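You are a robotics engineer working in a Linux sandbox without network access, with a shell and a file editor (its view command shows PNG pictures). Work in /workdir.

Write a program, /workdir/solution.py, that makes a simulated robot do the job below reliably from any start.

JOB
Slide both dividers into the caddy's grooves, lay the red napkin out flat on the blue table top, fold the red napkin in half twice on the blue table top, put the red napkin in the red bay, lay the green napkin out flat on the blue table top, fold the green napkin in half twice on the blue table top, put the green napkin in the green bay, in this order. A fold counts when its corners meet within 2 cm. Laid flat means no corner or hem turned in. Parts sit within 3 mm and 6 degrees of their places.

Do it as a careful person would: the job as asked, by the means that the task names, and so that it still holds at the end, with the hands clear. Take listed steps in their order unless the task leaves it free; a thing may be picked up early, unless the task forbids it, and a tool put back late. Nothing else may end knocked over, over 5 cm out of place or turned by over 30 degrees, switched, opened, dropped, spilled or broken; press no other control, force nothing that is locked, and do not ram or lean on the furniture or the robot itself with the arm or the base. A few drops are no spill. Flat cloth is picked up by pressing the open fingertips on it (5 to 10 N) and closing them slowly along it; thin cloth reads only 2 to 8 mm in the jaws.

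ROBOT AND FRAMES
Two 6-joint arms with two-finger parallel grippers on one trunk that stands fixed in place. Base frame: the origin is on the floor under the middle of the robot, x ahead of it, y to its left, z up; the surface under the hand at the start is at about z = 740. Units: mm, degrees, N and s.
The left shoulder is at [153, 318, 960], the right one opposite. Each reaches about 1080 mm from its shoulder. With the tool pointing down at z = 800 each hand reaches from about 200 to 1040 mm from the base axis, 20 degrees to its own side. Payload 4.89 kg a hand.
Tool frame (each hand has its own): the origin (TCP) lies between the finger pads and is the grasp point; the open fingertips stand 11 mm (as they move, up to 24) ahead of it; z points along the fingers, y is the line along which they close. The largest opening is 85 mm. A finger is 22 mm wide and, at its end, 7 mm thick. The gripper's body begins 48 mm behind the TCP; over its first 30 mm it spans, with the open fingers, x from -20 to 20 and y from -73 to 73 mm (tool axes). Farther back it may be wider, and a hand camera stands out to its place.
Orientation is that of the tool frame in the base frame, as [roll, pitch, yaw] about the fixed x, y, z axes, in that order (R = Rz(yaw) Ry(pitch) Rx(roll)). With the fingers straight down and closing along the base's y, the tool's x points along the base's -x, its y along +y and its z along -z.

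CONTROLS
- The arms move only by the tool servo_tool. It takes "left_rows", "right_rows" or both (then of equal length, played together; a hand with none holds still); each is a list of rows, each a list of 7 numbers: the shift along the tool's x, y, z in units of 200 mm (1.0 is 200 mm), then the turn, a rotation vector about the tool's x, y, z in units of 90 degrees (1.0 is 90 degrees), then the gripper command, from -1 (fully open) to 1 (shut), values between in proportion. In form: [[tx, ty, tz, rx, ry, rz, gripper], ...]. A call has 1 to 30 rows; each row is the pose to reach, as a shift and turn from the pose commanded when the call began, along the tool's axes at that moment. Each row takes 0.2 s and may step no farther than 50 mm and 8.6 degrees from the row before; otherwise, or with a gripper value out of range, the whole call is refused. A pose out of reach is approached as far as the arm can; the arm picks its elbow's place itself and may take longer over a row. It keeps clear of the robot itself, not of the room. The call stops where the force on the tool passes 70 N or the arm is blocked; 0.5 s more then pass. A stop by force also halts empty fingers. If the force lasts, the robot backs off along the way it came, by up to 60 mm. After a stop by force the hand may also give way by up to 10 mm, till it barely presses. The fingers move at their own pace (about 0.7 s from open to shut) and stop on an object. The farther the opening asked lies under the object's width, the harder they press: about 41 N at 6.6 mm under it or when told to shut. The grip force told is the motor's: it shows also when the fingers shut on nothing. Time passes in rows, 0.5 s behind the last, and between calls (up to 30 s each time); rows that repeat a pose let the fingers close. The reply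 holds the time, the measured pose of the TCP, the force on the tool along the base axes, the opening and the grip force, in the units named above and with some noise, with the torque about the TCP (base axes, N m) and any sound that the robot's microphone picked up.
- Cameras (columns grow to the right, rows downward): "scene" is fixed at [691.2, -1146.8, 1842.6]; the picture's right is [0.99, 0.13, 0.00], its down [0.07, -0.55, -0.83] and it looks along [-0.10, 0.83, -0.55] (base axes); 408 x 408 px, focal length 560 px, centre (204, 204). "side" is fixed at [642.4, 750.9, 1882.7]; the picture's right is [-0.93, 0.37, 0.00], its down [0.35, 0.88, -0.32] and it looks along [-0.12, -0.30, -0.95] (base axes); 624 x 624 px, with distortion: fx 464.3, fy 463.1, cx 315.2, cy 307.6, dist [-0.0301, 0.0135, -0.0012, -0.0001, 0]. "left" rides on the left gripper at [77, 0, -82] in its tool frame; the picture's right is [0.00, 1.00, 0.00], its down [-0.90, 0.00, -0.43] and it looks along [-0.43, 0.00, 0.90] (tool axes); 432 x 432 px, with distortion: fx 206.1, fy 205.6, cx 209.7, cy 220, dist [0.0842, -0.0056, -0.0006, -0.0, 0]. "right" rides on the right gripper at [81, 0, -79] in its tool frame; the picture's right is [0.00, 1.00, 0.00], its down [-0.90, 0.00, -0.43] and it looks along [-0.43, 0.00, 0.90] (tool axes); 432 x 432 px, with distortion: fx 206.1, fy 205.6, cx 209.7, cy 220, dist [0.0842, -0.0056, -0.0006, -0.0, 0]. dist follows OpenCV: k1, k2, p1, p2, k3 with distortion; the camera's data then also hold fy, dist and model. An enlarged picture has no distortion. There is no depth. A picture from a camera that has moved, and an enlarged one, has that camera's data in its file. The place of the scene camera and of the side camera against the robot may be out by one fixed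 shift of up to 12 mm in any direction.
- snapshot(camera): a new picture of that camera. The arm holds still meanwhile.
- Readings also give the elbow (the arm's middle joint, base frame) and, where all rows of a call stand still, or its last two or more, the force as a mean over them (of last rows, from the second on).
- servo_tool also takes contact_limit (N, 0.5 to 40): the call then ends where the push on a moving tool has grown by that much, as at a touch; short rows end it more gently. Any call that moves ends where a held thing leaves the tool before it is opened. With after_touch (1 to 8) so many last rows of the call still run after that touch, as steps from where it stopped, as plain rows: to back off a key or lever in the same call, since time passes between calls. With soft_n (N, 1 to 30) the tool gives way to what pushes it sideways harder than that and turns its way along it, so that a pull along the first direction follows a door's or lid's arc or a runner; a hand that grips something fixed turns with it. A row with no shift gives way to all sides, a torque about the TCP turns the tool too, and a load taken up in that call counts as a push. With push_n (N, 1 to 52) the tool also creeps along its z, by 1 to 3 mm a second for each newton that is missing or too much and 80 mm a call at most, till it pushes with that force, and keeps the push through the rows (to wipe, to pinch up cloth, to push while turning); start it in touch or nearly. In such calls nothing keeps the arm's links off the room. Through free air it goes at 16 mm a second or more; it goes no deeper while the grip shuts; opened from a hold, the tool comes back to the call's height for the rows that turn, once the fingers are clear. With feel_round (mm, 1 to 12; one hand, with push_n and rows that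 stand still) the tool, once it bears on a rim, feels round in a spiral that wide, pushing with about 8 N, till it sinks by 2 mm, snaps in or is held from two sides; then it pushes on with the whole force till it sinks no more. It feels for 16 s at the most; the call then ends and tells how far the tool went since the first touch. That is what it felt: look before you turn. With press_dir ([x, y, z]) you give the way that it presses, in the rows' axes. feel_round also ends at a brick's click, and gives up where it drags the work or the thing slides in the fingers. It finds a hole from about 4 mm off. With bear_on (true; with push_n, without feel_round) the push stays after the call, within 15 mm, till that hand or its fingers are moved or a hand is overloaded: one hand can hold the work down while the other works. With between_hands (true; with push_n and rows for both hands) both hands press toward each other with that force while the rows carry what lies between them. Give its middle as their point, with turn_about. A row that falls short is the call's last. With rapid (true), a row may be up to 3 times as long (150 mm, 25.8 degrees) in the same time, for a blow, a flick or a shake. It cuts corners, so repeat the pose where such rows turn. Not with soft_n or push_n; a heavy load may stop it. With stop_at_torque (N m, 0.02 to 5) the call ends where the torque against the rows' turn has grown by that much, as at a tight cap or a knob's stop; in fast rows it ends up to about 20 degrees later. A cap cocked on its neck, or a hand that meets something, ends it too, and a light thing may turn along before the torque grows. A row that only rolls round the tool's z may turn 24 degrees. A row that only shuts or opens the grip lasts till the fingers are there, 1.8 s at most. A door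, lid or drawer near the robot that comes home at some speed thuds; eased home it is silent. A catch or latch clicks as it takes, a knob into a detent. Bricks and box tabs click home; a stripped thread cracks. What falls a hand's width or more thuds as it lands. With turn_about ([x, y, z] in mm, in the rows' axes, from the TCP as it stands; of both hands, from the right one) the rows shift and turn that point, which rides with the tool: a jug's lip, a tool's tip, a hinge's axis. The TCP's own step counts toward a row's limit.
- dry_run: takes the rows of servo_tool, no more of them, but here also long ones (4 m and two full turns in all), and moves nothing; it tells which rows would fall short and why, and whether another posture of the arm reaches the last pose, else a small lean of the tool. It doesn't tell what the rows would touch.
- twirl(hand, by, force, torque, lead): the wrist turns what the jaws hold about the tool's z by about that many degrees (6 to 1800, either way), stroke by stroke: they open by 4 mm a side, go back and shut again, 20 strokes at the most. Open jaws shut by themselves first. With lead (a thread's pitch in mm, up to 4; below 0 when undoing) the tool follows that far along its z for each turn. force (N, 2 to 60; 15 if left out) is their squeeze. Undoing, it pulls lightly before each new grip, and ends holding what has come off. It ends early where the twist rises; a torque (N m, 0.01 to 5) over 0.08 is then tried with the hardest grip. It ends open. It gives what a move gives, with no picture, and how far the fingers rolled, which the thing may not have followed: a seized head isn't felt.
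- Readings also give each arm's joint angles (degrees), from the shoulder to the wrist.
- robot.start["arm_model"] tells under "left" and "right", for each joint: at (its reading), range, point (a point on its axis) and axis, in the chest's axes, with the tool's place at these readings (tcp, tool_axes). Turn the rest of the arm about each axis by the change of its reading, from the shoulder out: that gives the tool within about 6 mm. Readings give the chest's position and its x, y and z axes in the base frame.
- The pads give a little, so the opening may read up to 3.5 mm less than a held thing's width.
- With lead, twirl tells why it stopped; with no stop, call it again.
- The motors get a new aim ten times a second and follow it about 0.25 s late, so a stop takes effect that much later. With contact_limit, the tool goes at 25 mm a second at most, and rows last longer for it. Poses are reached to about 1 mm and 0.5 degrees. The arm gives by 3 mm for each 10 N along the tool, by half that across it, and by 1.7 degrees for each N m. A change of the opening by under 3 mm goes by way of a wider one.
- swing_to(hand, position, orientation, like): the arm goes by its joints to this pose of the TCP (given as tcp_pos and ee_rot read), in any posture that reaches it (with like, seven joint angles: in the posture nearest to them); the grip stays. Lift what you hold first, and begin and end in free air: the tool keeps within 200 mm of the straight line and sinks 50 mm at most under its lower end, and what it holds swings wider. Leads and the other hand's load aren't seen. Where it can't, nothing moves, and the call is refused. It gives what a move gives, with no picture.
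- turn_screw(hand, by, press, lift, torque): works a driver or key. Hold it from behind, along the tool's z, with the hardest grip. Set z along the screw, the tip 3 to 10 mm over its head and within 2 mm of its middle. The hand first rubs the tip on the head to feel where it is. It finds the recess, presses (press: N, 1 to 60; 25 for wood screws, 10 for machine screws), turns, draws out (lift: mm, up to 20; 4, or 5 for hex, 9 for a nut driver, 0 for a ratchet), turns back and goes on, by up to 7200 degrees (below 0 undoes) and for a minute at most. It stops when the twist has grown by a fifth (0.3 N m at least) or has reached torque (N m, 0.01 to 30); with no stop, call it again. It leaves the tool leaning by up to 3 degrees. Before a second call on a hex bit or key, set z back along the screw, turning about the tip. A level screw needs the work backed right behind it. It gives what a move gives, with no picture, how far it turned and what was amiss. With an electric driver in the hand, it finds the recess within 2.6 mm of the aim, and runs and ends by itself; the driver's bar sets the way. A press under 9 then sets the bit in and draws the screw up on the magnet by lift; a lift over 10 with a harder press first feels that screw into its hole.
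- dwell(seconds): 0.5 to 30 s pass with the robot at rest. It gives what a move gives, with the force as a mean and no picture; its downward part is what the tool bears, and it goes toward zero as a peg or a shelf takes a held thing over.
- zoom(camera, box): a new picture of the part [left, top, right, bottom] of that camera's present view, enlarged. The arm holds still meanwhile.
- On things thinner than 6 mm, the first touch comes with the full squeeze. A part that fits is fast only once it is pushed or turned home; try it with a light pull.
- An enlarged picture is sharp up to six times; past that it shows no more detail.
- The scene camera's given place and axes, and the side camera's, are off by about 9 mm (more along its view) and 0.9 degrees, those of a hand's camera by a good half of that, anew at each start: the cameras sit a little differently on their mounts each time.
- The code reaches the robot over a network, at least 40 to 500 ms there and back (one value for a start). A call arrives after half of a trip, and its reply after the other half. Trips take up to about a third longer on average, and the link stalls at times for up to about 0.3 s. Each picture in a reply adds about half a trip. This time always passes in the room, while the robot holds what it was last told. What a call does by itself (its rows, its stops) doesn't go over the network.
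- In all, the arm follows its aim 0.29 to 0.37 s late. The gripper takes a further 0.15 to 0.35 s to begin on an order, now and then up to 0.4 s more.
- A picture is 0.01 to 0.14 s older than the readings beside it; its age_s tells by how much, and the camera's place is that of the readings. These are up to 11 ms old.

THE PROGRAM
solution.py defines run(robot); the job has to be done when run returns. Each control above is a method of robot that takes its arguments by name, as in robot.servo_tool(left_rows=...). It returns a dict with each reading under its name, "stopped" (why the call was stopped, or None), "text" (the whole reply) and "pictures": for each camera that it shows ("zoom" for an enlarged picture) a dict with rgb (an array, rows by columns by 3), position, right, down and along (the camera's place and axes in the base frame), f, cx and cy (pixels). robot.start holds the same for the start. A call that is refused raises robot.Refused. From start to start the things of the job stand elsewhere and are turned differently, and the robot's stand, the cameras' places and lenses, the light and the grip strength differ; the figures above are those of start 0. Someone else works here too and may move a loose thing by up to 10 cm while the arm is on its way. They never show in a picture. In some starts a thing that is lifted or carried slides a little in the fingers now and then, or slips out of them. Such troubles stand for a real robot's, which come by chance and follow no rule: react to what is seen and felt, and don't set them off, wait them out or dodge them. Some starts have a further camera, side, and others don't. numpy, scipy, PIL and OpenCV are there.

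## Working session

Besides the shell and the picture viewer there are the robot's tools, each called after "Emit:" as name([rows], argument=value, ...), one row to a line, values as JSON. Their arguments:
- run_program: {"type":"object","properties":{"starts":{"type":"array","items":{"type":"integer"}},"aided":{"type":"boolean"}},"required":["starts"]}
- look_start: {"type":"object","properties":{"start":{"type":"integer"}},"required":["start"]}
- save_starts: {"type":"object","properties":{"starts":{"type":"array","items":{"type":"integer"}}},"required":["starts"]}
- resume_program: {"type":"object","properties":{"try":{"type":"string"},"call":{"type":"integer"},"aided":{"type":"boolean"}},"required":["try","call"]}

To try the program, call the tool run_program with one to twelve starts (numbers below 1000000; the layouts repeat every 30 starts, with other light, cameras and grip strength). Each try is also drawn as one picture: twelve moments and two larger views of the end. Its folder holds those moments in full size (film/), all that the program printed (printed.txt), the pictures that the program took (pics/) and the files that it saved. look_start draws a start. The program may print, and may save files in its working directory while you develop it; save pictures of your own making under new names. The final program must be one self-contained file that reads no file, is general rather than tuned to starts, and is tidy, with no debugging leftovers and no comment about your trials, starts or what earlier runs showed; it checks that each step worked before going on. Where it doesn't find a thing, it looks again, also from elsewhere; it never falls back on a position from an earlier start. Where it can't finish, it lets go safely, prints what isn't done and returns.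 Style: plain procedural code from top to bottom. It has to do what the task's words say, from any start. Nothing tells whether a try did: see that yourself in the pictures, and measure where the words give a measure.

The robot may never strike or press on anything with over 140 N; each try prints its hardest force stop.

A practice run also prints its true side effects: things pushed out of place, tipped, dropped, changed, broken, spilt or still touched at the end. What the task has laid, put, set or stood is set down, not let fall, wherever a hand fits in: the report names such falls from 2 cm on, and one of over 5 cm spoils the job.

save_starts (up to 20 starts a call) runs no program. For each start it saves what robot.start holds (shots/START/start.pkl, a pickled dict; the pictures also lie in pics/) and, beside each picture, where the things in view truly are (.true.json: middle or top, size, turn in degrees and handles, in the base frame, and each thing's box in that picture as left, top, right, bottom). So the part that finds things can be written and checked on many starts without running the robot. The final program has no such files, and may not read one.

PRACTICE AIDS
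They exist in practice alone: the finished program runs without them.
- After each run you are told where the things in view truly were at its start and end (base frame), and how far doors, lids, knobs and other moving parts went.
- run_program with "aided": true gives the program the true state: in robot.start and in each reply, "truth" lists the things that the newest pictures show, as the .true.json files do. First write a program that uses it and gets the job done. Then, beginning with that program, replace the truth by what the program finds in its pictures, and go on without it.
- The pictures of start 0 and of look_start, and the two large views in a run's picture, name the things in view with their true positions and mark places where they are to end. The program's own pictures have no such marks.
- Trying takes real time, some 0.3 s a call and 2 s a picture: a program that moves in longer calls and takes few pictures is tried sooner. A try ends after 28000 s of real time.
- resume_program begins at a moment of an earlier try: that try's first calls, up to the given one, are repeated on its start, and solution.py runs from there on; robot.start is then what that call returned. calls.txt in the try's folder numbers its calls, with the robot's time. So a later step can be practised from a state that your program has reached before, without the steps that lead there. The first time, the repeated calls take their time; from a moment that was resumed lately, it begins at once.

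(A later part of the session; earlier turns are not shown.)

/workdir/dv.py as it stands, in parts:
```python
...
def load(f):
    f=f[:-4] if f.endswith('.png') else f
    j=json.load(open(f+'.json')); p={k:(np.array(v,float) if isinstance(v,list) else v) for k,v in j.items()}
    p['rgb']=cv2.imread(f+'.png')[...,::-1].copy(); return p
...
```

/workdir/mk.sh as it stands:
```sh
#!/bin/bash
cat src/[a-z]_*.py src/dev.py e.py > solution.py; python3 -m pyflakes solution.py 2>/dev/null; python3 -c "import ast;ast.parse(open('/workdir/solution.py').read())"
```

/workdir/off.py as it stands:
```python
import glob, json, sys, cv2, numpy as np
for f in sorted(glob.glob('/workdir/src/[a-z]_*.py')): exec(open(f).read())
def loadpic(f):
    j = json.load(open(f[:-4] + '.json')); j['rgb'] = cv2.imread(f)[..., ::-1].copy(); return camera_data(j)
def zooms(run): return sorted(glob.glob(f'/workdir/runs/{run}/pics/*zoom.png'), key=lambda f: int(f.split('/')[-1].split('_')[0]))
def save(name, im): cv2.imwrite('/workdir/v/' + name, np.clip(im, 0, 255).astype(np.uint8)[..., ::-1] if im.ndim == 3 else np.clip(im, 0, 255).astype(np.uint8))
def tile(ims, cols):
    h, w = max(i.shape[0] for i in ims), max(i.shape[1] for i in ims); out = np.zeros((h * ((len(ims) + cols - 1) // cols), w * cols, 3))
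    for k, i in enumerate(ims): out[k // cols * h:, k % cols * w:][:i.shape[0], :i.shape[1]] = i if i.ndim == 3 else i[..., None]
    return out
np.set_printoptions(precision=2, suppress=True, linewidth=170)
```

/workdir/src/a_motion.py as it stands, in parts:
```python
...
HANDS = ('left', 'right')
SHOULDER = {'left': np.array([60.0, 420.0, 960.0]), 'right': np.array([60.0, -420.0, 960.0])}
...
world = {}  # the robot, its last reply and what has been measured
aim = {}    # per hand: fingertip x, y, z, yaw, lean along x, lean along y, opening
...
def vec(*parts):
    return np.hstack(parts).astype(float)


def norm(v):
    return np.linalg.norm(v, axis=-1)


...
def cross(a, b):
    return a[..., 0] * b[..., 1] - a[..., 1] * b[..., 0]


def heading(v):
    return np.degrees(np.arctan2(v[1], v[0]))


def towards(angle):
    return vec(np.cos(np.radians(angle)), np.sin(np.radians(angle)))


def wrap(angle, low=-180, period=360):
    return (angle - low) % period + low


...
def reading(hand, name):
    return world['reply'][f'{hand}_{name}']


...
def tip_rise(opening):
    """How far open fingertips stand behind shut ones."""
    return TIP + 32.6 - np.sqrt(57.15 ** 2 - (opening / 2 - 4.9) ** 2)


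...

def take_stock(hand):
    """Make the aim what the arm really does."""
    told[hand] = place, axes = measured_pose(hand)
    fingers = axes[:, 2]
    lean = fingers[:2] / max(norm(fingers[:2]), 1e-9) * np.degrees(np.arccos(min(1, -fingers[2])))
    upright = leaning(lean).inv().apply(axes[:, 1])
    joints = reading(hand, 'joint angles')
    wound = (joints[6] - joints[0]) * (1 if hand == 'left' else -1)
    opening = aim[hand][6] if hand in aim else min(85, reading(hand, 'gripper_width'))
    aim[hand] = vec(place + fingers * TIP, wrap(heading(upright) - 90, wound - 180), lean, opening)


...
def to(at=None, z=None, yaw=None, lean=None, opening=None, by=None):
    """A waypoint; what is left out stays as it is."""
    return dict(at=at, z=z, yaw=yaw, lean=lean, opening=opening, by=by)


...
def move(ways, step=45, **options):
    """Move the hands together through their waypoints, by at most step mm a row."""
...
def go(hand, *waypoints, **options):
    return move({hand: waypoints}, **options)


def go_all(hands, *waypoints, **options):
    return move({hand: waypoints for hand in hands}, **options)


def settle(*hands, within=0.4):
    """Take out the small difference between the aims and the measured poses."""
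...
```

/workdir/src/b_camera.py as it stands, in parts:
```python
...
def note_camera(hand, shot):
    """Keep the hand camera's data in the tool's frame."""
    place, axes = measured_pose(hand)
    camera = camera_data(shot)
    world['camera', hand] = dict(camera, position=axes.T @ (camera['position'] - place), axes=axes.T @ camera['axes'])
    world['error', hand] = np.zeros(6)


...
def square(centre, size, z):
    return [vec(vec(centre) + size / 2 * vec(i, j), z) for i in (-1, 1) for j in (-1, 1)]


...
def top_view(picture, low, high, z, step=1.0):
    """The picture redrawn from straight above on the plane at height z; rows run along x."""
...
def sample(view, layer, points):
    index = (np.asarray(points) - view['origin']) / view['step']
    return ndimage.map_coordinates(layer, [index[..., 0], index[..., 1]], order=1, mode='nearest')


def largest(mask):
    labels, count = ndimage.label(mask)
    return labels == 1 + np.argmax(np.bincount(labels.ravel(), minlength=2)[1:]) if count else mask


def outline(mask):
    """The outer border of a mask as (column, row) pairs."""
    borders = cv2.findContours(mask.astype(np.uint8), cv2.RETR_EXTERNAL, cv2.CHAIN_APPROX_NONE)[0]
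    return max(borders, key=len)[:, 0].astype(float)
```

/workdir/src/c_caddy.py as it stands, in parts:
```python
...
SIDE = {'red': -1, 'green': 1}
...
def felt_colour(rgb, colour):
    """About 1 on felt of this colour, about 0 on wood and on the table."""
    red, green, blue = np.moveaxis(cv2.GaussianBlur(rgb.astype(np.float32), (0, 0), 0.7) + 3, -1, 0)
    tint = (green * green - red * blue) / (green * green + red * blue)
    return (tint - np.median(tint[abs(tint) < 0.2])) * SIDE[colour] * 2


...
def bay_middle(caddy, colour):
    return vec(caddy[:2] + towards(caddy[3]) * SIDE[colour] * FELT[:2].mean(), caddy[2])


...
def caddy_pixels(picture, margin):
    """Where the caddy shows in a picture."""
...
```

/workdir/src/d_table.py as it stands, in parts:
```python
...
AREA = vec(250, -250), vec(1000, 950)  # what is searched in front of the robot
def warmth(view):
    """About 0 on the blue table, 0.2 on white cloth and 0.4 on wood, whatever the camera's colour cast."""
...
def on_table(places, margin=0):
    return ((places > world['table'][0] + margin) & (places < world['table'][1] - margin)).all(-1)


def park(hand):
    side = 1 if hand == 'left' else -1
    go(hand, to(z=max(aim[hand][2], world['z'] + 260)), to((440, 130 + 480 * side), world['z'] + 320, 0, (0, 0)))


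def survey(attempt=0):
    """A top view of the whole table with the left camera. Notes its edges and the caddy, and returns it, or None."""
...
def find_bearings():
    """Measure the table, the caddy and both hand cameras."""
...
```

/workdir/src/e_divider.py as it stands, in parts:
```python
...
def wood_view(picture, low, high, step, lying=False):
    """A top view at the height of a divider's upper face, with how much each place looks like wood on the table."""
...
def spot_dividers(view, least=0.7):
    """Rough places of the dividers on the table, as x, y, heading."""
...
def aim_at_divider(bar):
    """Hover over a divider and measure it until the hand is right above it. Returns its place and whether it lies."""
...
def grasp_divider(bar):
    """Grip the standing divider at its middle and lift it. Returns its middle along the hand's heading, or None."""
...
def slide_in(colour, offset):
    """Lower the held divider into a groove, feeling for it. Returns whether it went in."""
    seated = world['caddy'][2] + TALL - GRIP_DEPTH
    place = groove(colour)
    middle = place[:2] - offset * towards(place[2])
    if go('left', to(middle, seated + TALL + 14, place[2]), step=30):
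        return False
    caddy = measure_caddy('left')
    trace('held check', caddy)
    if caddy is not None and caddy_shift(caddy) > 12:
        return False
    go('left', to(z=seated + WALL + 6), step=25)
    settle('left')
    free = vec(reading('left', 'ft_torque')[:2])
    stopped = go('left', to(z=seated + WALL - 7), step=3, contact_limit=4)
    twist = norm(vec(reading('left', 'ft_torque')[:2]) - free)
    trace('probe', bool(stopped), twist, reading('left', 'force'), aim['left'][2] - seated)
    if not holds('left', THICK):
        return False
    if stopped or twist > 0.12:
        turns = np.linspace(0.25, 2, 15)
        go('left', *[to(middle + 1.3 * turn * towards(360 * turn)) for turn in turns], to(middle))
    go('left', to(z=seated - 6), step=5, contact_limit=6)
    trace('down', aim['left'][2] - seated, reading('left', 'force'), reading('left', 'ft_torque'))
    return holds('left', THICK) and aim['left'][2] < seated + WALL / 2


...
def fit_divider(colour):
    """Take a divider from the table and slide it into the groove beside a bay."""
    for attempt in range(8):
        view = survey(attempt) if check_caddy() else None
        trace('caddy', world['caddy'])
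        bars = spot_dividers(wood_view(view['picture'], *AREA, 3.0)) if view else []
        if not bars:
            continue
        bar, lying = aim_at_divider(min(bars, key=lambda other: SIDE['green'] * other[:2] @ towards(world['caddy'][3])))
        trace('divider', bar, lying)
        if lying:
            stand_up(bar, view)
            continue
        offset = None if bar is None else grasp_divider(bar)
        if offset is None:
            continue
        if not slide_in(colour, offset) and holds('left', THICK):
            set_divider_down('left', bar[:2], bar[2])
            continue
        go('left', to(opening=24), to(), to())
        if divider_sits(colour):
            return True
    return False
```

```bash
cd /workdir; python3 - <<'EOF'
p='src/e_divider.py'; s=open(p).read()
s=s.replace("min(bars, key=lambda other: SIDE['green'] * other[:2] @ towards(world['caddy'][3]))","min(bars, key=lambda other: other[0])")
s=s.replace("""        turns = np.linspace(0.25, 2, 15)
        go('left', *[to(middle + 1.3 * turn * towards(360 * turn)) for turn in turns], to(middle))
""","""        spiral = [to(middle + 1.3 * turn * towards(360 * turn)) for turn in np.linspace(0.25, 2, 15)]
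        go('left', to(by=(0, 0, -1.5)), *spiral, to(middle))
""")
open(p,'w').write(s)
p='src/a_motion.py'; s=open(p).read()
s=s.replace('''def take_stock(hand):''','''def wrist_yaw(hand, place, yaw):
    """The yaw, or the nearest to it, that the wrist can take at this place."""
    out = place - SHOULDER[hand][:2]
    middle = heading(out) + np.degrees(np.arcsin(127 / norm(out))) * (1 if hand == 'left' else -1)
    return middle + np.clip(wrap(yaw - middle), -163, 163)


def take_stock(hand):''')
open(p,'w').write(s)
EOF
cat > src/f_cloth.py <<'EOF'
# ---------------------------------------------------------------- seeing a napkin

NAPKIN, CHECK = 300, 11.5  # the side of a napkin and of one of its checks


def cloth_view(picture, colour, low, high, step=1.0):
    """A top view of the table with the mask and the outline of one napkin, or None if it is not there."""
    view = top_view(picture, low, high, world['z'] + 1, step)
    view['seen'] &= (view['pixels'][..., 1] < picture['fingers']) & on_table(view['places'], 2)
    view['seen'] &= cv2.remap(caddy_pixels(picture, 3), view['pixels'], None, cv2.INTER_NEAREST) == 0
    tint = felt_colour(view['rgb'], colour) * view['seen']
    dyed = ndimage.binary_opening(tint > 0.4, np.ones((int(4 / step), int(4 / step))))
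    if dyed.sum() * step ** 2 < 500:
        return None
    mask = ((warmth(view) > 0.09) | (tint > 0.25)) & (tint > -0.3) & view['seen']
    mask &= ndimage.distance_transform_edt(~dyed) * step < 19
    mask = ndimage.binary_opening(ndimage.binary_fill_holes(ndimage.binary_closing(mask)))
    view['mask'] = mask = largest(mask)
    view['ink'] = -np.log(view['rgb'][..., 1 if colour == 'red' else 0] + 10)
    view['area'] = mask.sum() * step ** 2 / NAPKIN ** 2
    view['middle'] = view['places'][mask].mean(0)
    border = ndimage.gaussian_filter1d(outline(mask)[:, ::-1] * step + view['origin'], 1 / step, axis=0, mode='wrap')
    run = vec(0, np.cumsum(norm(np.diff(border, axis=0))))
    view['outline'] = np.stack([np.interp(np.arange(0, run[-1]), run, border[:, k]) for k in (0, 1)], 1)
    return view


def look(hand, colour, centre, size, yaw=0):
    """Look at a square of the table from above."""
    height = max(size / 1.1, 240)
    place = vec(centre) + (77 - 0.19 * height) * towards(yaw)
    go(hand, to(z=max(aim[hand][2], world['z'] + 100)), to(place, world['z'] + height - 106, yaw, (0, 0), 85))
    picture = photo(hand, square(centre, size, world['z']))
    return cloth_view(picture, colour, vec(centre) - size * 0.6, vec(centre) + size * 0.6)


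def fit_line(points):
    middle = points.mean(0)
    direction = np.linalg.svd(points - middle, full_matrices=False)[2][0]
    return middle, direction * np.sign(direction @ (points[-1] - points[0]))


def match_checks(view, tip, hems):
    """How well the three by three checks at a tip match those at a napkin's corner, and the corner's shade."""
    first, second = np.meshgrid(*[(np.arange(12) + 0.5) / 4] * 2, indexing='ij')
    matches = []
    for sizes in np.dstack(np.meshgrid(*[CHECK * vec(0.78, 0.89, 1, 1.1)] * 2)).reshape(-1, 2, 1):
        ink = sample(view, view['ink'], tip + np.dstack([first, second]) @ (hems * sizes))
        for odd in ((0, 0), (0, 1), (1, 0), (1, 1)):
            pattern = (first.astype(int) + odd[0]) % 2 + (second.astype(int) + odd[1]) % 2
            matches.append((np.corrcoef(ink.ravel(), pattern.ravel())[0, 1], sum(odd)))
    return max(matches)


def find_corners(view):
    """The napkin's own corners that lie free on the table, the surest first."""
    border = view['outline']
    before, after = np.roll(border, 12, 0) - border, np.roll(border, -12, 0) - border
    sense = np.sign(cross(border, np.roll(border, -1, 0)).sum())
    angles = np.degrees(np.arctan2(cross(after, before) * sense, (before * after).sum(1))) % 360
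    corners = []
    for index in np.flatnonzero((angles == ndimage.minimum_filter1d(angles, 15, mode='wrap')) & (angles < 130)):
        fits = []
        for reach in (16, 30):
            (p, one), (q, other) = (fit_line(border[(index + way * np.arange(3, reach)) % len(border)]) for way in (1, -1))
            if abs(cross(one, other)) < 0.75:
                continue
            tip = p + one * cross(q - p, other) / cross(one, other)
            if norm(tip - border[index]) < 6:
                score, shade = match_checks(view, tip, np.array([one, other]))
                fits.append(dict(tip=tip, inward=heading(one + other), score=score, shade=shade))
        corners += sorted(fits, key=lambda fit: -fit['score'])[:1]
    return sorted((corner for corner in corners if corner['score'] > 0.6), key=lambda corner: -corner['score'])


def fit_box(view, axis):
    """The napkin's outline as a box: its middle, its heading near axis, and its sizes along and across that."""
    axis = wrap(cv2.minAreaRect(view['outline'].astype(np.float32))[2], axis - 45, 90)
    axes = np.array([towards(axis), towards(axis + 90)])
    low, high = np.percentile(view['outline'] @ axes.T, [10, 90], axis=0)
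    return (low + high) / 2 @ axes, axis, high - low


def midline(view):
    """The two ends of the line that parts a flat napkin or a strip in half, the one to the box's left first."""
    ends = []
    middle, axis, sizes = view['box']
    along, across = towards(axis), towards(axis + 90)
    ahead, aside = (view['outline'] - middle) @ along, (view['outline'] - middle) @ across
    for side in (1, -1):
        near = (side * aside > sizes[1] / 2 - 75) & (side * aside < sizes[1] / 2 - 25)
        half = (np.median(ahead[near & (ahead > 0)]) + np.median(ahead[near & (ahead < 0)])) / 2
        ends.append(middle + half * along + np.median(aside[(abs(ahead - half) < 20) & (side * aside > 0)]) * across)
    return ends


EOF
cat > src/g_handle.py <<'EOF'
# ---------------------------------------------------------------- handling cloth

def spot(point, yaw, slide=(0, 0)):
    """Where a pinch ends. With slide, one finger stays at the point and the other opens that way."""
    return vec(point), yaw, vec(slide)


def finger_path(place, openings, depth):
    point, yaw, slide = place
    return [to(point + slide * opening / 2, world['z'] + 1 - depth - tip_rise(opening), yaw, (0, 0), opening)
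            for opening in openings]


def holds_cloth(*hands, least=0.5):
    return all(reading(hand, 'gripper_width') > least for hand in hands)


def pinch(spots, opening, tries=3):
    """Press the open fingertips on the cloth and close them along it. Returns whether every hand has cloth."""
    for height in (70, 20, 20)[:tries]:
        if move({hand: finger_path(place, [opening], -height) + finger_path(place, [opening], -10)
                 for hand, place in spots.items()}):
            return False
        settle(*spots, within=1.0)
        move({hand: finger_path(place, [opening], 2.5) for hand, place in spots.items()}, step=4.5)
        depth = {hand: 2.5 + np.clip((7 - reading(hand, 'force')[2]) / 2.5, -4, 2) for hand in spots}
        trace('down', {hand: (reading(hand, 'force')[2], round(depth[hand], 1)) for hand in spots})
        openings = np.linspace(opening, 0, int(opening / 5) + 1)
        stopped = move({hand: finger_path(place, openings, depth[hand]) for hand, place in spots.items()})
        trace('shut', {hand: (reading(hand, 'force')[2], reading(hand, 'gripper_width'), reading(hand, 'grip_force')) for hand in spots})
        loose = [hand for hand in spots if stopped or reading(hand, 'grip_force') < 20]
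        if loose:
            go_all(loose, to(opening=4), to(opening=0))
            trace('again', {hand: (reading(hand, 'gripper_width'), reading(hand, 'grip_force')) for hand in loose})
        spots = {hand: place for hand, place in spots.items() if not holds_cloth(hand, least=1.0)}
        if not spots:
            return True
        go_all(spots, to(opening=opening), to(by=(0, 0, 20)))
        opening += 6
    return False


def carry(ways, step):
    """Move hands that hold cloth. Returns whether they got there and still hold it."""
    stopped = move(ways, step=step)
    trace('carried', {hand: (aim[hand][:3].round().tolist(), reading(hand, 'gripper_width')) for hand in ways})
    return not stopped and holds_cloth(*ways)


def abreast(gap, *poses):
    """Ways for both hands side by side. A pose is the middle, the height, the heading from right to left and a lean."""
    return {hand: [to(vec(middle) + side * gap / 2 * towards(axis), world['z'] + height, axis - 90 - 90 * side, lean or (0, 0))
                   for middle, height, axis, *lean in poses] for hand, side in (('left', 1), ('right', -1))}


def smooth_out(slides, opening=48):
    """Undo a pinch: open the fingers on the table, with the inner one still, so that the cloth is spread again."""
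    spots = {hand: spot(aim[hand][:2], aim[hand][3], slide) for hand, slide in slides.items()}
    move({hand: finger_path(place, [0], 1.5) for hand, place in spots.items()}, step=3)
    move({hand: finger_path(place, np.repeat(np.arange(6, opening + 1, 6), 2), 2) for hand, place in spots.items()})
    go_all(slides, to(by=(0, 0, 12)), to(by=(0, 0, 60)), step=15)


def put_down():
    """Lower whatever cloth the hands hold onto the table, let go of it and rise clear."""
    for hand in HANDS:
        if aim[hand][6] < 5 and holds_cloth(hand):
            trace('put down', hand)
            if aim[hand][2] > world['z'] + 60:
                go(hand, to(z=max(aim[hand][2], world['z'] + 200)), to((480, 340), world['z'] + 330, lean=(0, 0)), step=30)
            go(hand, to(z=world['z'] + 18), step=25)
        go(hand, to(opening=40), to(), to(z=max(aim[hand][2], world['z'] + 120)))
    park('right')


EOF
cat > src/h_napkin.py <<'EOF'
# ---------------------------------------------------------------- laying out, folding and stowing

def find_napkin(colour):
    """Find a napkin on the table and look at it closely. Returns the view, or None."""
    for attempt in range(3):
        view = survey(attempt)
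        view = view and cloth_view(view['picture'], colour, *world['table'], 2.0)
        if view:
            low, high = view['outline'].min(0), view['outline'].max(0)
            view = look('left', colour, (low + high) / 2, (high - low).max() + 80)
        if view:
            return view
    return None


def corner_spot(hand, corner):
    point = corner['tip'] + 34 * towards(corner['inward'])
    return spot(point, wrist_yaw(hand, point, corner['inward'] + (90 if hand == 'left' else -90)))


def lay_by_corners():
    """Lift the napkin by the two corners that the hands hold and lay it out on the table."""
    z = world['z']
    gap = V.get('gap', 220)
    if not carry({'left': [to(by=(-25, 0, 120)), to((380, 350 + gap / 2), z + 320, -45)],
                  'right': [to(by=(0, 25, 120)), to((380, 350 - gap / 2), z + 320, 45)]}, 35):
        return False
    if not carry({hand: [to(by=(0, 0, -50)), to(by=(265, 0, -250)), to(by=(35, 0, -14))] for hand in HANDS}, 30):
        return False
    smooth_out({'left': towards(45), 'right': towards(-45)})
    park('right')
    return True


def spread_out(colour, corner):
    """Starting from one free corner, get hold of the opposite one, then of one beside that, and lay the napkin out."""
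    z = world['z']
    point = corner['tip'] + 62 * towards(corner['inward'] - 45) + 22 * towards(corner['inward'] + 45)
    if not pinch({'left': spot(point, wrist_yaw('left', point, corner['inward'] + 90))}, 36):
        return False
    if not carry({'left': [to(z=z + 160), to((point[0], 520), z + 400), to((410, 240), z + 390, -45), *[to()] * 4]}, 40):
        return False
    if not carry({'left': [to((415, 245), z + 345), to((650, 470), z + 40), to((690, 510), z + 6)]}, 35):
        return False
    view = look('right', colour, (500, 270), 330, 45)
    show('kite', view)
    tails = [tail for tail in (find_corners(view) if view else []) if 270 < norm(tail['tip'] - aim['left'][:2]) < 400]
    if not tails or not pinch({'right': corner_spot('right', tails[0])}, 42):
        return False
    if not carry({'left': [to(by=(-25, -25, 100)), to((660, 490), z + 270, 0), to((660, 500))],
                  'right': [to(z=z + 100), to((660, 200), z + 270, 0)]}, 35):
        return False
    if not carry({hand: [to(by=(-5, 0, -50)), to(by=(-195, 0, -180)), to(by=(-60, 0, -36))] for hand in HANDS}, 30):
        return False
    go('left', to(opening=30), to(by=(0, 0, 60)))
    view = look('left', colour, (520, 380), 360)
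    show('triangle', view)
    sides = [side for side in (find_corners(view) if view else [])
             if side['tip'][0] > 520 and 210 < norm(side['tip'] - aim['right'][:2]) < 300]
    return bool(sides) and pinch({'left': corner_spot('left', sides[0])}, 42) and lay_by_corners()


def fold_once(view):
    """Pinch the flat napkin up along its middle and lay it over, so that it is doubled."""
    view['box'] = fit_box(view, 0)
    left, right = midline(view)
    axis = heading(left - right)
    left, right = left - 14 * towards(axis), right + 14 * towards(axis)
    trace('fold 1 at', left, right)
    if not pinch({'left': spot(left, axis - 180), 'right': spot(right, axis)}, 36):
        return False
    gap = norm(left - right)
    if not carry(abreast(gap, ((left + right) / 2, 158, axis), ((595, 345), 158, 90)), 20):
        return False
    if not carry(abreast(gap, ((595, 345), 138, 90), ((555, 345), 118, 90), ((440, 345), 8, 90), ((415, 345), 5, 90)), 15):
        return False
    go_all(HANDS, to(opening=20), to(), to(by=(-6, 0, 3)), to(by=(-25, 0, 2)), to(by=(0, 0, 50)), step=8)
    park('right')
    return True


def fold_again(view):
    """Pinch the doubled napkin up across its middle and draw it over the table's edge, so that it lies in four."""
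    view['box'] = fit_box(view, 90)
    left, right = midline(view)
    middle, axis, gap = (left + right) / 2, heading(left - right) % 360, 127
    trace('fold 2 at', left, right)
    move(abreast(gap + 40, (middle, 160, axis)))
    if not pinch({'left': spot(middle + gap / 2 * towards(axis), axis - 180),
                  'right': spot(middle - gap / 2 * towards(axis), axis)}, V.get('w2', 76), tries=1):
        return False
    if not carry(abreast(gap, (middle, 150, axis)), 20):
        return False
    swing = [(middle + (vec(400, 290) - middle) * part, 150, axis + (90 - axis) * part) for part in np.arange(1, 10) / 9]
    edge = world['table'][0][0]
    if not carry(abreast(gap, *swing, ((edge - 17, 290), 140, 90, -25, 0), ((edge - 17, 290), 20, 90, -25, 0)), 20):
        return False
    if not carry(abreast(gap, ((edge + 11, 290), 13, 90, -25, 0), ((edge + 191, 290), 10, 90, -25, 0)), 15):
        return False
    go_all(HANDS, to(opening=20, by=(0, 0, 3)), to(), to(by=(40, 0, 10)), to(by=(10, 0, 60)), step=8)
    park('right')
    return True


def stow(colour, view):
    """Hook the folded napkin up along its last crease and lay it in its bay."""
    middle, axis, sizes = fit_box(view, 0)
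    trace('packet', middle, axis, sizes)
    along, across, gap = towards(axis), towards(axis + 90), 126
    crease = middle + (sizes[0] / 2 - 33) * along
    move(abreast(gap + 30, (crease, 150, axis + 90)))
    if not pinch({'left': spot(crease + gap / 2 * across, axis - 90, along),
                  'right': spot(crease - gap / 2 * across, axis + 90, along)}, 52, tries=1):
        return False
    if not carry(abreast(gap, (crease - 50 * along, 60, axis + 90), (crease - 100 * along, 160, axis + 90),
                         (crease - 110 * along, 210, axis + 90)), 25):
        return False
    bay, axis = bay_middle(world['caddy'], colour)[:2], wrap(world['caddy'][3], -90, 180)
    way = [(bay + ahead * towards(axis), height, axis + 90)
           for ahead, height in ((-63, 210), (-78, 150), (-63, 125), (-23, 90), (27, 45), (57, 18))]
    if not (carry(abreast(gap, way[0]), 30) and carry(abreast(gap, *way[1:]), 20)):
        return False
    go_all(HANDS, to(opening=14), to(by=(6, 0, 14)), to(by=(0, 0, 25)), to(by=(0, 0, 80)))
    park('right')
    return True


EOF
cat > src/dev.py <<'EOF'
import time, pickle, os, re
T0 = time.time()
V = {}
_play = play
class Timeout(Exception): pass
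def play(paths, **options):
    if world['reply']['clock'] > V.get('cap', 1e9): raise Timeout()
    r = _play(paths, **options)
    if r and 'as was asked' not in r:
        log('   STOP', round(world['reply']['clock'], 1), r, '|', ' | '.join(l for l in world['reply']['text'].split('\n') if 'reach' in l or 'stops so far' in l)[:300])
    return r
_photo = photo
PICS = []
def photo(hand, points=None):
    p = _photo(hand, points)
    PICS.append(p); return p
def begin(robot):
    world['robot'] = robot; world['reply'] = robot.start
    if 'left_tcp_pos' not in world['reply']: world['reply'] = robot.dwell(seconds=0.5)
    for h in HANDS:
        take_stock(h)
        if aim[h][6] < 12: aim[h][6] = 0
        note_camera(h, robot.start['pictures'].get(h) or robot.snapshot(camera=h)['pictures'][h])
_log = open('log.txt', 'w')
def log(*a): print(*a, file=_log, flush=True)
np.set_printoptions(precision=1, suppress=True, linewidth=200, legacy='1.25')
def things(name): return [t for t in world['reply'].get('truth', []) if t['name'] == name]
def nap():
    t = things(V.get('colour', 'red') + ' napkin')
    return (np.array(t[0]['own_corners']).astype(int).tolist(), t[0]['lies_open'], t[0]['top_z']) if t else None
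def trace(tag, *a):
    log(round(world['reply']['clock']), f'[{round(time.time()-T0)}]', tag, *[np.round(v, 2) if isinstance(v, (float, np.ndarray)) else v for v in a])
    if tag in ('divider', 'probe'): log('      truth', [(t['centre'], t['yaw'], t.get('tilt')) for t in things('divider')])
    if tag in ('carried', 'shut'): log('      ', nap())
SHOWN = []
def show(tag, view):
    world['reply'] = world['robot'].dwell(seconds=0.5)
    SHOWN.append(tag); name = f'{len(SHOWN):02d}_{tag}'
    pickle.dump(dict(picture=PICS[-1], colour=V.get('colour'), truth=nap(), world={k: v for k, v in world.items() if k not in ('robot', 'reply')}, box=view and (view['origin'], view['places'][-1, -1]), aim=dict(aim)), open(name + '.pkl', 'wb'))
    trace('VIEW ' + name, view and round(view['area'], 2), view and [(c['tip'].round().tolist(), round(c['inward']), round(c['score'], 2), c['shade']) for c in find_corners(view)]); log('      ', nap())
EOF
cat > e.py <<'EOF'
def spread_of():
    t = nap()
    if not t: return None
    c = np.array(t[0], float); d = norm(c[:, None] - c[None])
    return np.sort(d[np.triu_indices(4, 1)]).round().tolist(), t[1], t[2]
def topple():
    view = survey(); bar, _ = aim_at_divider(min(spot_dividers(wood_view(view['picture'], *AREA, 3.0)), key=lambda b: b[0]))
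    grasp_divider(bar); go('left', to((440, 340), 850, -90, (35, 0)), to(z=772), step=15); go('left', to(opening=50), to(), to(), to(by=(-40, 0, 60)), to(z=950, lean=(0, 0)))
def run(robot):
    begin(robot)
    n = int(re.findall(r'start(\d+)', os.getcwd())[-1]) if 'start' in os.getcwd() else int(robot.start['left_tcp_pos'][0] * 10) % 12
    log('cwd', os.getcwd(), n)
    colour = V['colour'] = ('red', 'green')[n % 2]; V['cap'] = 480; V['gap'] = (220, 235)[n // 2 % 2]
    ok = find_bearings(); trace('bearings', ok, world['caddy'], world['table'].tolist())
    if n in (0, 3): topple()
    for c in SIDE: ok = fit_divider(c); trace('fitted', c, ok); print(c, ok)
    try:
        for attempt in range(2):
            view = find_napkin(colour); show('heap', view)
            if spread_out(colour, find_corners(view)[0]): break
            put_down()
        view = look('left', colour, (560, 350), 420); show('flat', view); print('flat', spread_of())
        if view['area'] < 0.8: return
        if not fold_once(view): return
        view = look('left', colour, (490, 345), 380); show('strip', view); print('strip', spread_of())
        if not fold_again(view): return
        view = look('left', colour, (480, 290), 260); show('packet', view); print('packet', spread_of())
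        if not stow(colour, view): return
        show('bay', look('left', colour, bay_middle(world['caddy'], colour)[:2], 260)); print('bay', spread_of())
    except Timeout: print('cap')
EOF
./mk.sh; cat > /tmp/t.py <<'EOF'
exec(open('/workdir/off.py').read())
world.update(z=740., table=np.array([[329,-92],[887,852.]]), caddy=vec(589,45,746,0))
ims=[]
for n in (0,1,3,6,9,10,13,26,29):
    f=f'/workdir/shots/{n}/pics/000_left.png'; j=json.load(open(f[:-4]+'.json')); p=loadpic(f)
    K=np.array([[j['f'],0,j['cx']],[0,j['f'],j['cy']],[0,0,1]]); p['rgb']=cv2.undistort(p['rgb'],K,np.array(j['dist'])); p['fingers']=440
    for colour in SIDE:
        v=cloth_view(p,colour,(330,500),(830,860))
        im=v['rgb'].copy(); o=(v['outline']-v['origin']).astype(int); im[o[:,0],o[:,1]]=(255,255,0)
        cs=find_corners(v); print(n,colour,round(v['area'],2),[(c['tip'].round().tolist(),round(c['inward']),round(c['score'],2),c['shade']) for c in cs])
        ims.append(im[:300] if colour=='red' else im[200:])
save('a.png',tile(ims,6)[:, :, :])
EOF
time python3 /tmp/t.py
```

```text
0 red 0.29 [([434.0, 592.0], 34, np.float64(0.82), 2), ([529.0, 605.0], 178, np.float64(0.66), 1)]Traceback (most recent call last):
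  File "/tmp/t.py", line 9, in <module>
    im=v['rgb'].copy(); o=(v['outline']-v['origin']).astype(int); im[o[:,0],o[:,1]]=(255,255,0)
       ~^^^^^^^
TypeError: 'NoneType' object is not subscriptable

real	0m0.551s
user	0m0.524s
sys	0m0.117s
```

View /workdir/v/a.png

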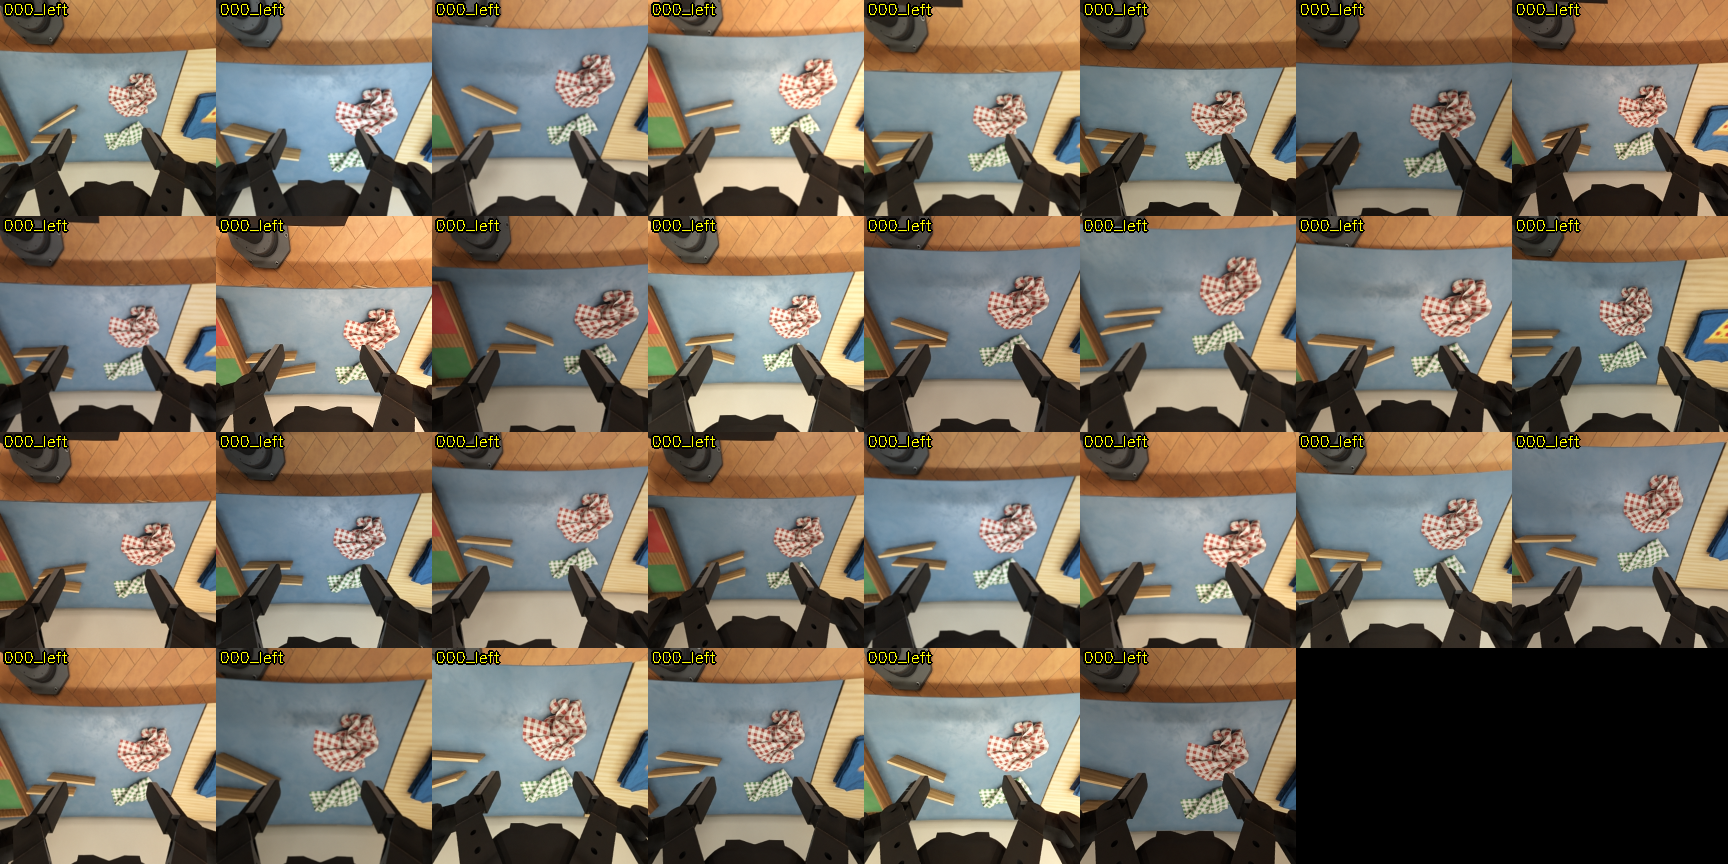

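```bash
cd /workdir; cat > /tmp/t.py <<'EOF'
exec(open('/workdir/off.py').read())
world.update(z=740., table=np.array([[329,-92],[887,852.]]), caddy=vec(589,45,746,0))
def shot(n):
    f=f'/workdir/shots/{n}/pics/000_left.png'; j=json.load(open(f[:-4]+'.json')); p=loadpic(f)
    K=np.array([[j['f'],0,j['cx']],[0,j['f'],j['cy']],[0,0,1]]); p['rgb']=cv2.undistort(p['rgb'],K,np.array(j['dist'])); p['fingers']=440; return p
for n in (0,1,3,6,9,10,13,26,29):
    v=top_view(shot(n),(330,300),(830,850),741)
    t=felt_colour(v['rgb'],'green'); w=warmth(v)
    def reg(c,r): return norm(v['places']-c)<r
    g,r,tb=reg((700,660),40),reg((480,660),45),reg((450,470),70)
    f=lambda a: np.round(np.percentile(a,[2,25,50,75,98]),2).tolist()
    print(n,'green',f(t[g]),'w',f(w[g]),'| red',f(-t[r]),'| table',f(t[tb])[::2],f(w[tb])[::2])
EOF
python3 /tmp/t.py
```

```text
0 green [-0.01, 0.05, 0.09, 0.18, 0.43] w [-0.03, 0.15, 0.15, 0.16, 0.2] | red [0.03, 0.08, 0.13, 0.24, 0.53] | table [-0.02, -0.01, 0.01] [-0.0, 0.02, 0.03]
1 green [-0.04, 0.03, 0.09, 0.19, 0.48] w [-0.02, 0.16, 0.17, 0.18, 0.28] | red [0.03, 0.1, 0.15, 0.25, 0.57] | table [-0.02, -0.0, 0.01] [-0.0, 0.02, 0.04]
3 green [-0.06, 0.02, 0.06, 0.13, 0.35] w [-0.03, 0.14, 0.18, 0.23, 0.27] | red [-0.01, 0.02, 0.09, 0.2, 0.48] | table [-0.03, -0.01, 0.0] [0.01, 0.03, 0.04]
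6 green [-0.01, 0.04, 0.08, 0.17, 0.58] w [-0.04, 0.16, 0.18, 0.19, 0.23] | red [0.03, 0.09, 0.15, 0.26, 0.65] | table [-0.03, -0.01, 0.02] [-0.01, 0.02, 0.04]
9 green [0.02, 0.05, 0.09, 0.19, 0.56] w [-0.03, 0.14, 0.16, 0.21, 0.28] | red [-0.03, 0.04, 0.11, 0.24, 0.57] | table [-0.02, -0.0, 0.01] [-0.0, 0.02, 0.04]
10 green [-0.11, -0.07, -0.03, 0.07, 0.4] w [-0.03, 0.2, 0.23, 0.25, 0.3] | red [0.03, 0.1, 0.16, 0.3, 0.66] | table [-0.04, -0.02, 0.0] [0.01, 0.03, 0.05]
13 green [0.0, 0.05, 0.1, 0.18, 0.45] w [0.0, 0.16, 0.16, 0.17, 0.2] | red [0.02, 0.08, 0.14, 0.25, 0.62] | table [-0.03, -0.01, 0.01] [-0.0, 0.02, 0.03]
26 green [-0.03, 0.04, 0.09, 0.2, 0.54] w [0.08, 0.15, 0.16, 0.17, 0.27] | red [0.03, 0.08, 0.13, 0.27, 0.65] | table [-0.02, -0.0, 0.01] [-0.01, 0.02, 0.04]
29 green [-0.01, 0.05, 0.1, 0.2, 0.6] w [-0.04, 0.16, 0.17, 0.18, 0.22] | red [0.03, 0.08, 0.14, 0.28, 0.63] | table [-0.02, -0.0, 0.02] [-0.01, 0.01, 0.03]
```

```bash
cd /workdir; sed -i 's/tint > 0.4, np.ones((int(4 \/ step), int(4 \/ step))))/tint > 0.2, np.ones((int(4 \/ step), int(4 \/ step))))/; s/(tint > 0.25)) & (tint > -0.3)/(tint > 0.25)) \& (tint > -0.25)/' src/f_cloth.py; cat > /tmp/t.py <<'EOF'
exec(open('/workdir/off.py').read())
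world.update(z=740., table=np.array([[329,-92],[887,852.]]), caddy=vec(589,45,746,0))
def shot(n):
    f=f'/workdir/shots/{n}/pics/000_left.png'; j=json.load(open(f[:-4]+'.json')); p=loadpic(f)
    K=np.array([[j['f'],0,j['cx']],[0,j['f'],j['cy']],[0,0,1]]); p['rgb']=cv2.undistort(p['rgb'],K,np.array(j['dist'])); p['fingers']=440; return p
ims=[]
for n in (0,3,6,10,13,26):
    for colour in SIDE:
        v=cloth_view(shot(n),colour,(330,500),(830,860))
        if not v: print(n,colour,None); continue
        im=v['rgb'].copy(); o=(v['outline']-v['origin']).astype(int); im[o[:,0],o[:,1]]=(255,255,0)
        cs=find_corners(v); print(n,colour,round(v['area'],2),[(c['tip'].round().tolist(),round(c['inward']),round(float(c['score']),2),c['shade']) for c in cs])
        ims.append(im[:300] if colour=='red' else im[200:])
save('a.png',tile(ims,4))
EOF
time python3 /tmp/t.py
```

```text
0 red 0.33 [([434.0, 592.0], 34, 0.82, 2), ([565.0, 770.0], -114, 0.68, 1)]
0 green 0.25 [([688.0, 565.0], 53, 0.85, 2), ([610.0, 734.0], -13, 0.65, 1)]
3 red 0.34 [([429.0, 593.0], 32, 0.79, 2), ([387.0, 758.0], -24, 0.63, 1)]
3 green 0.23 [([687.0, 565.0], 53, 0.79, 2), ([608.0, 738.0], -16, 0.75, 1), ([701.0, 805.0], -118, 0.71, 0)]
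6 red 0.37 [([433.0, 592.0], 34, 0.86, 2)]
6 green 0.27 [([694.0, 562.0], 51, 0.86, 2)]
10 red 0.38 [([432.0, 597.0], 34, 0.85, 2)]
10 green 0.12 [([694.0, 568.0], 53, 0.86, 2)]
13 red 0.34 [([426.0, 589.0], 32, 0.83, 2), ([561.0, 768.0], -115, 0.61, 1)]
13 green 0.27 [([684.0, 558.0], 53, 0.85, 2), ([605.0, 732.0], -13, 0.75, 1), ([698.0, 800.0], -120, 0.64, 0)]
26 red 0.32 [([426.0, 594.0], 32, 0.83, 2), ([560.0, 769.0], -116, 0.79, 1)]
26 green 0.25 [([677.0, 563.0], 52, 0.85, 2), ([604.0, 734.0], -17, 0.64, 1)]
real	0m0.985s
user	0m1.076s
sys	0m0.140s
```

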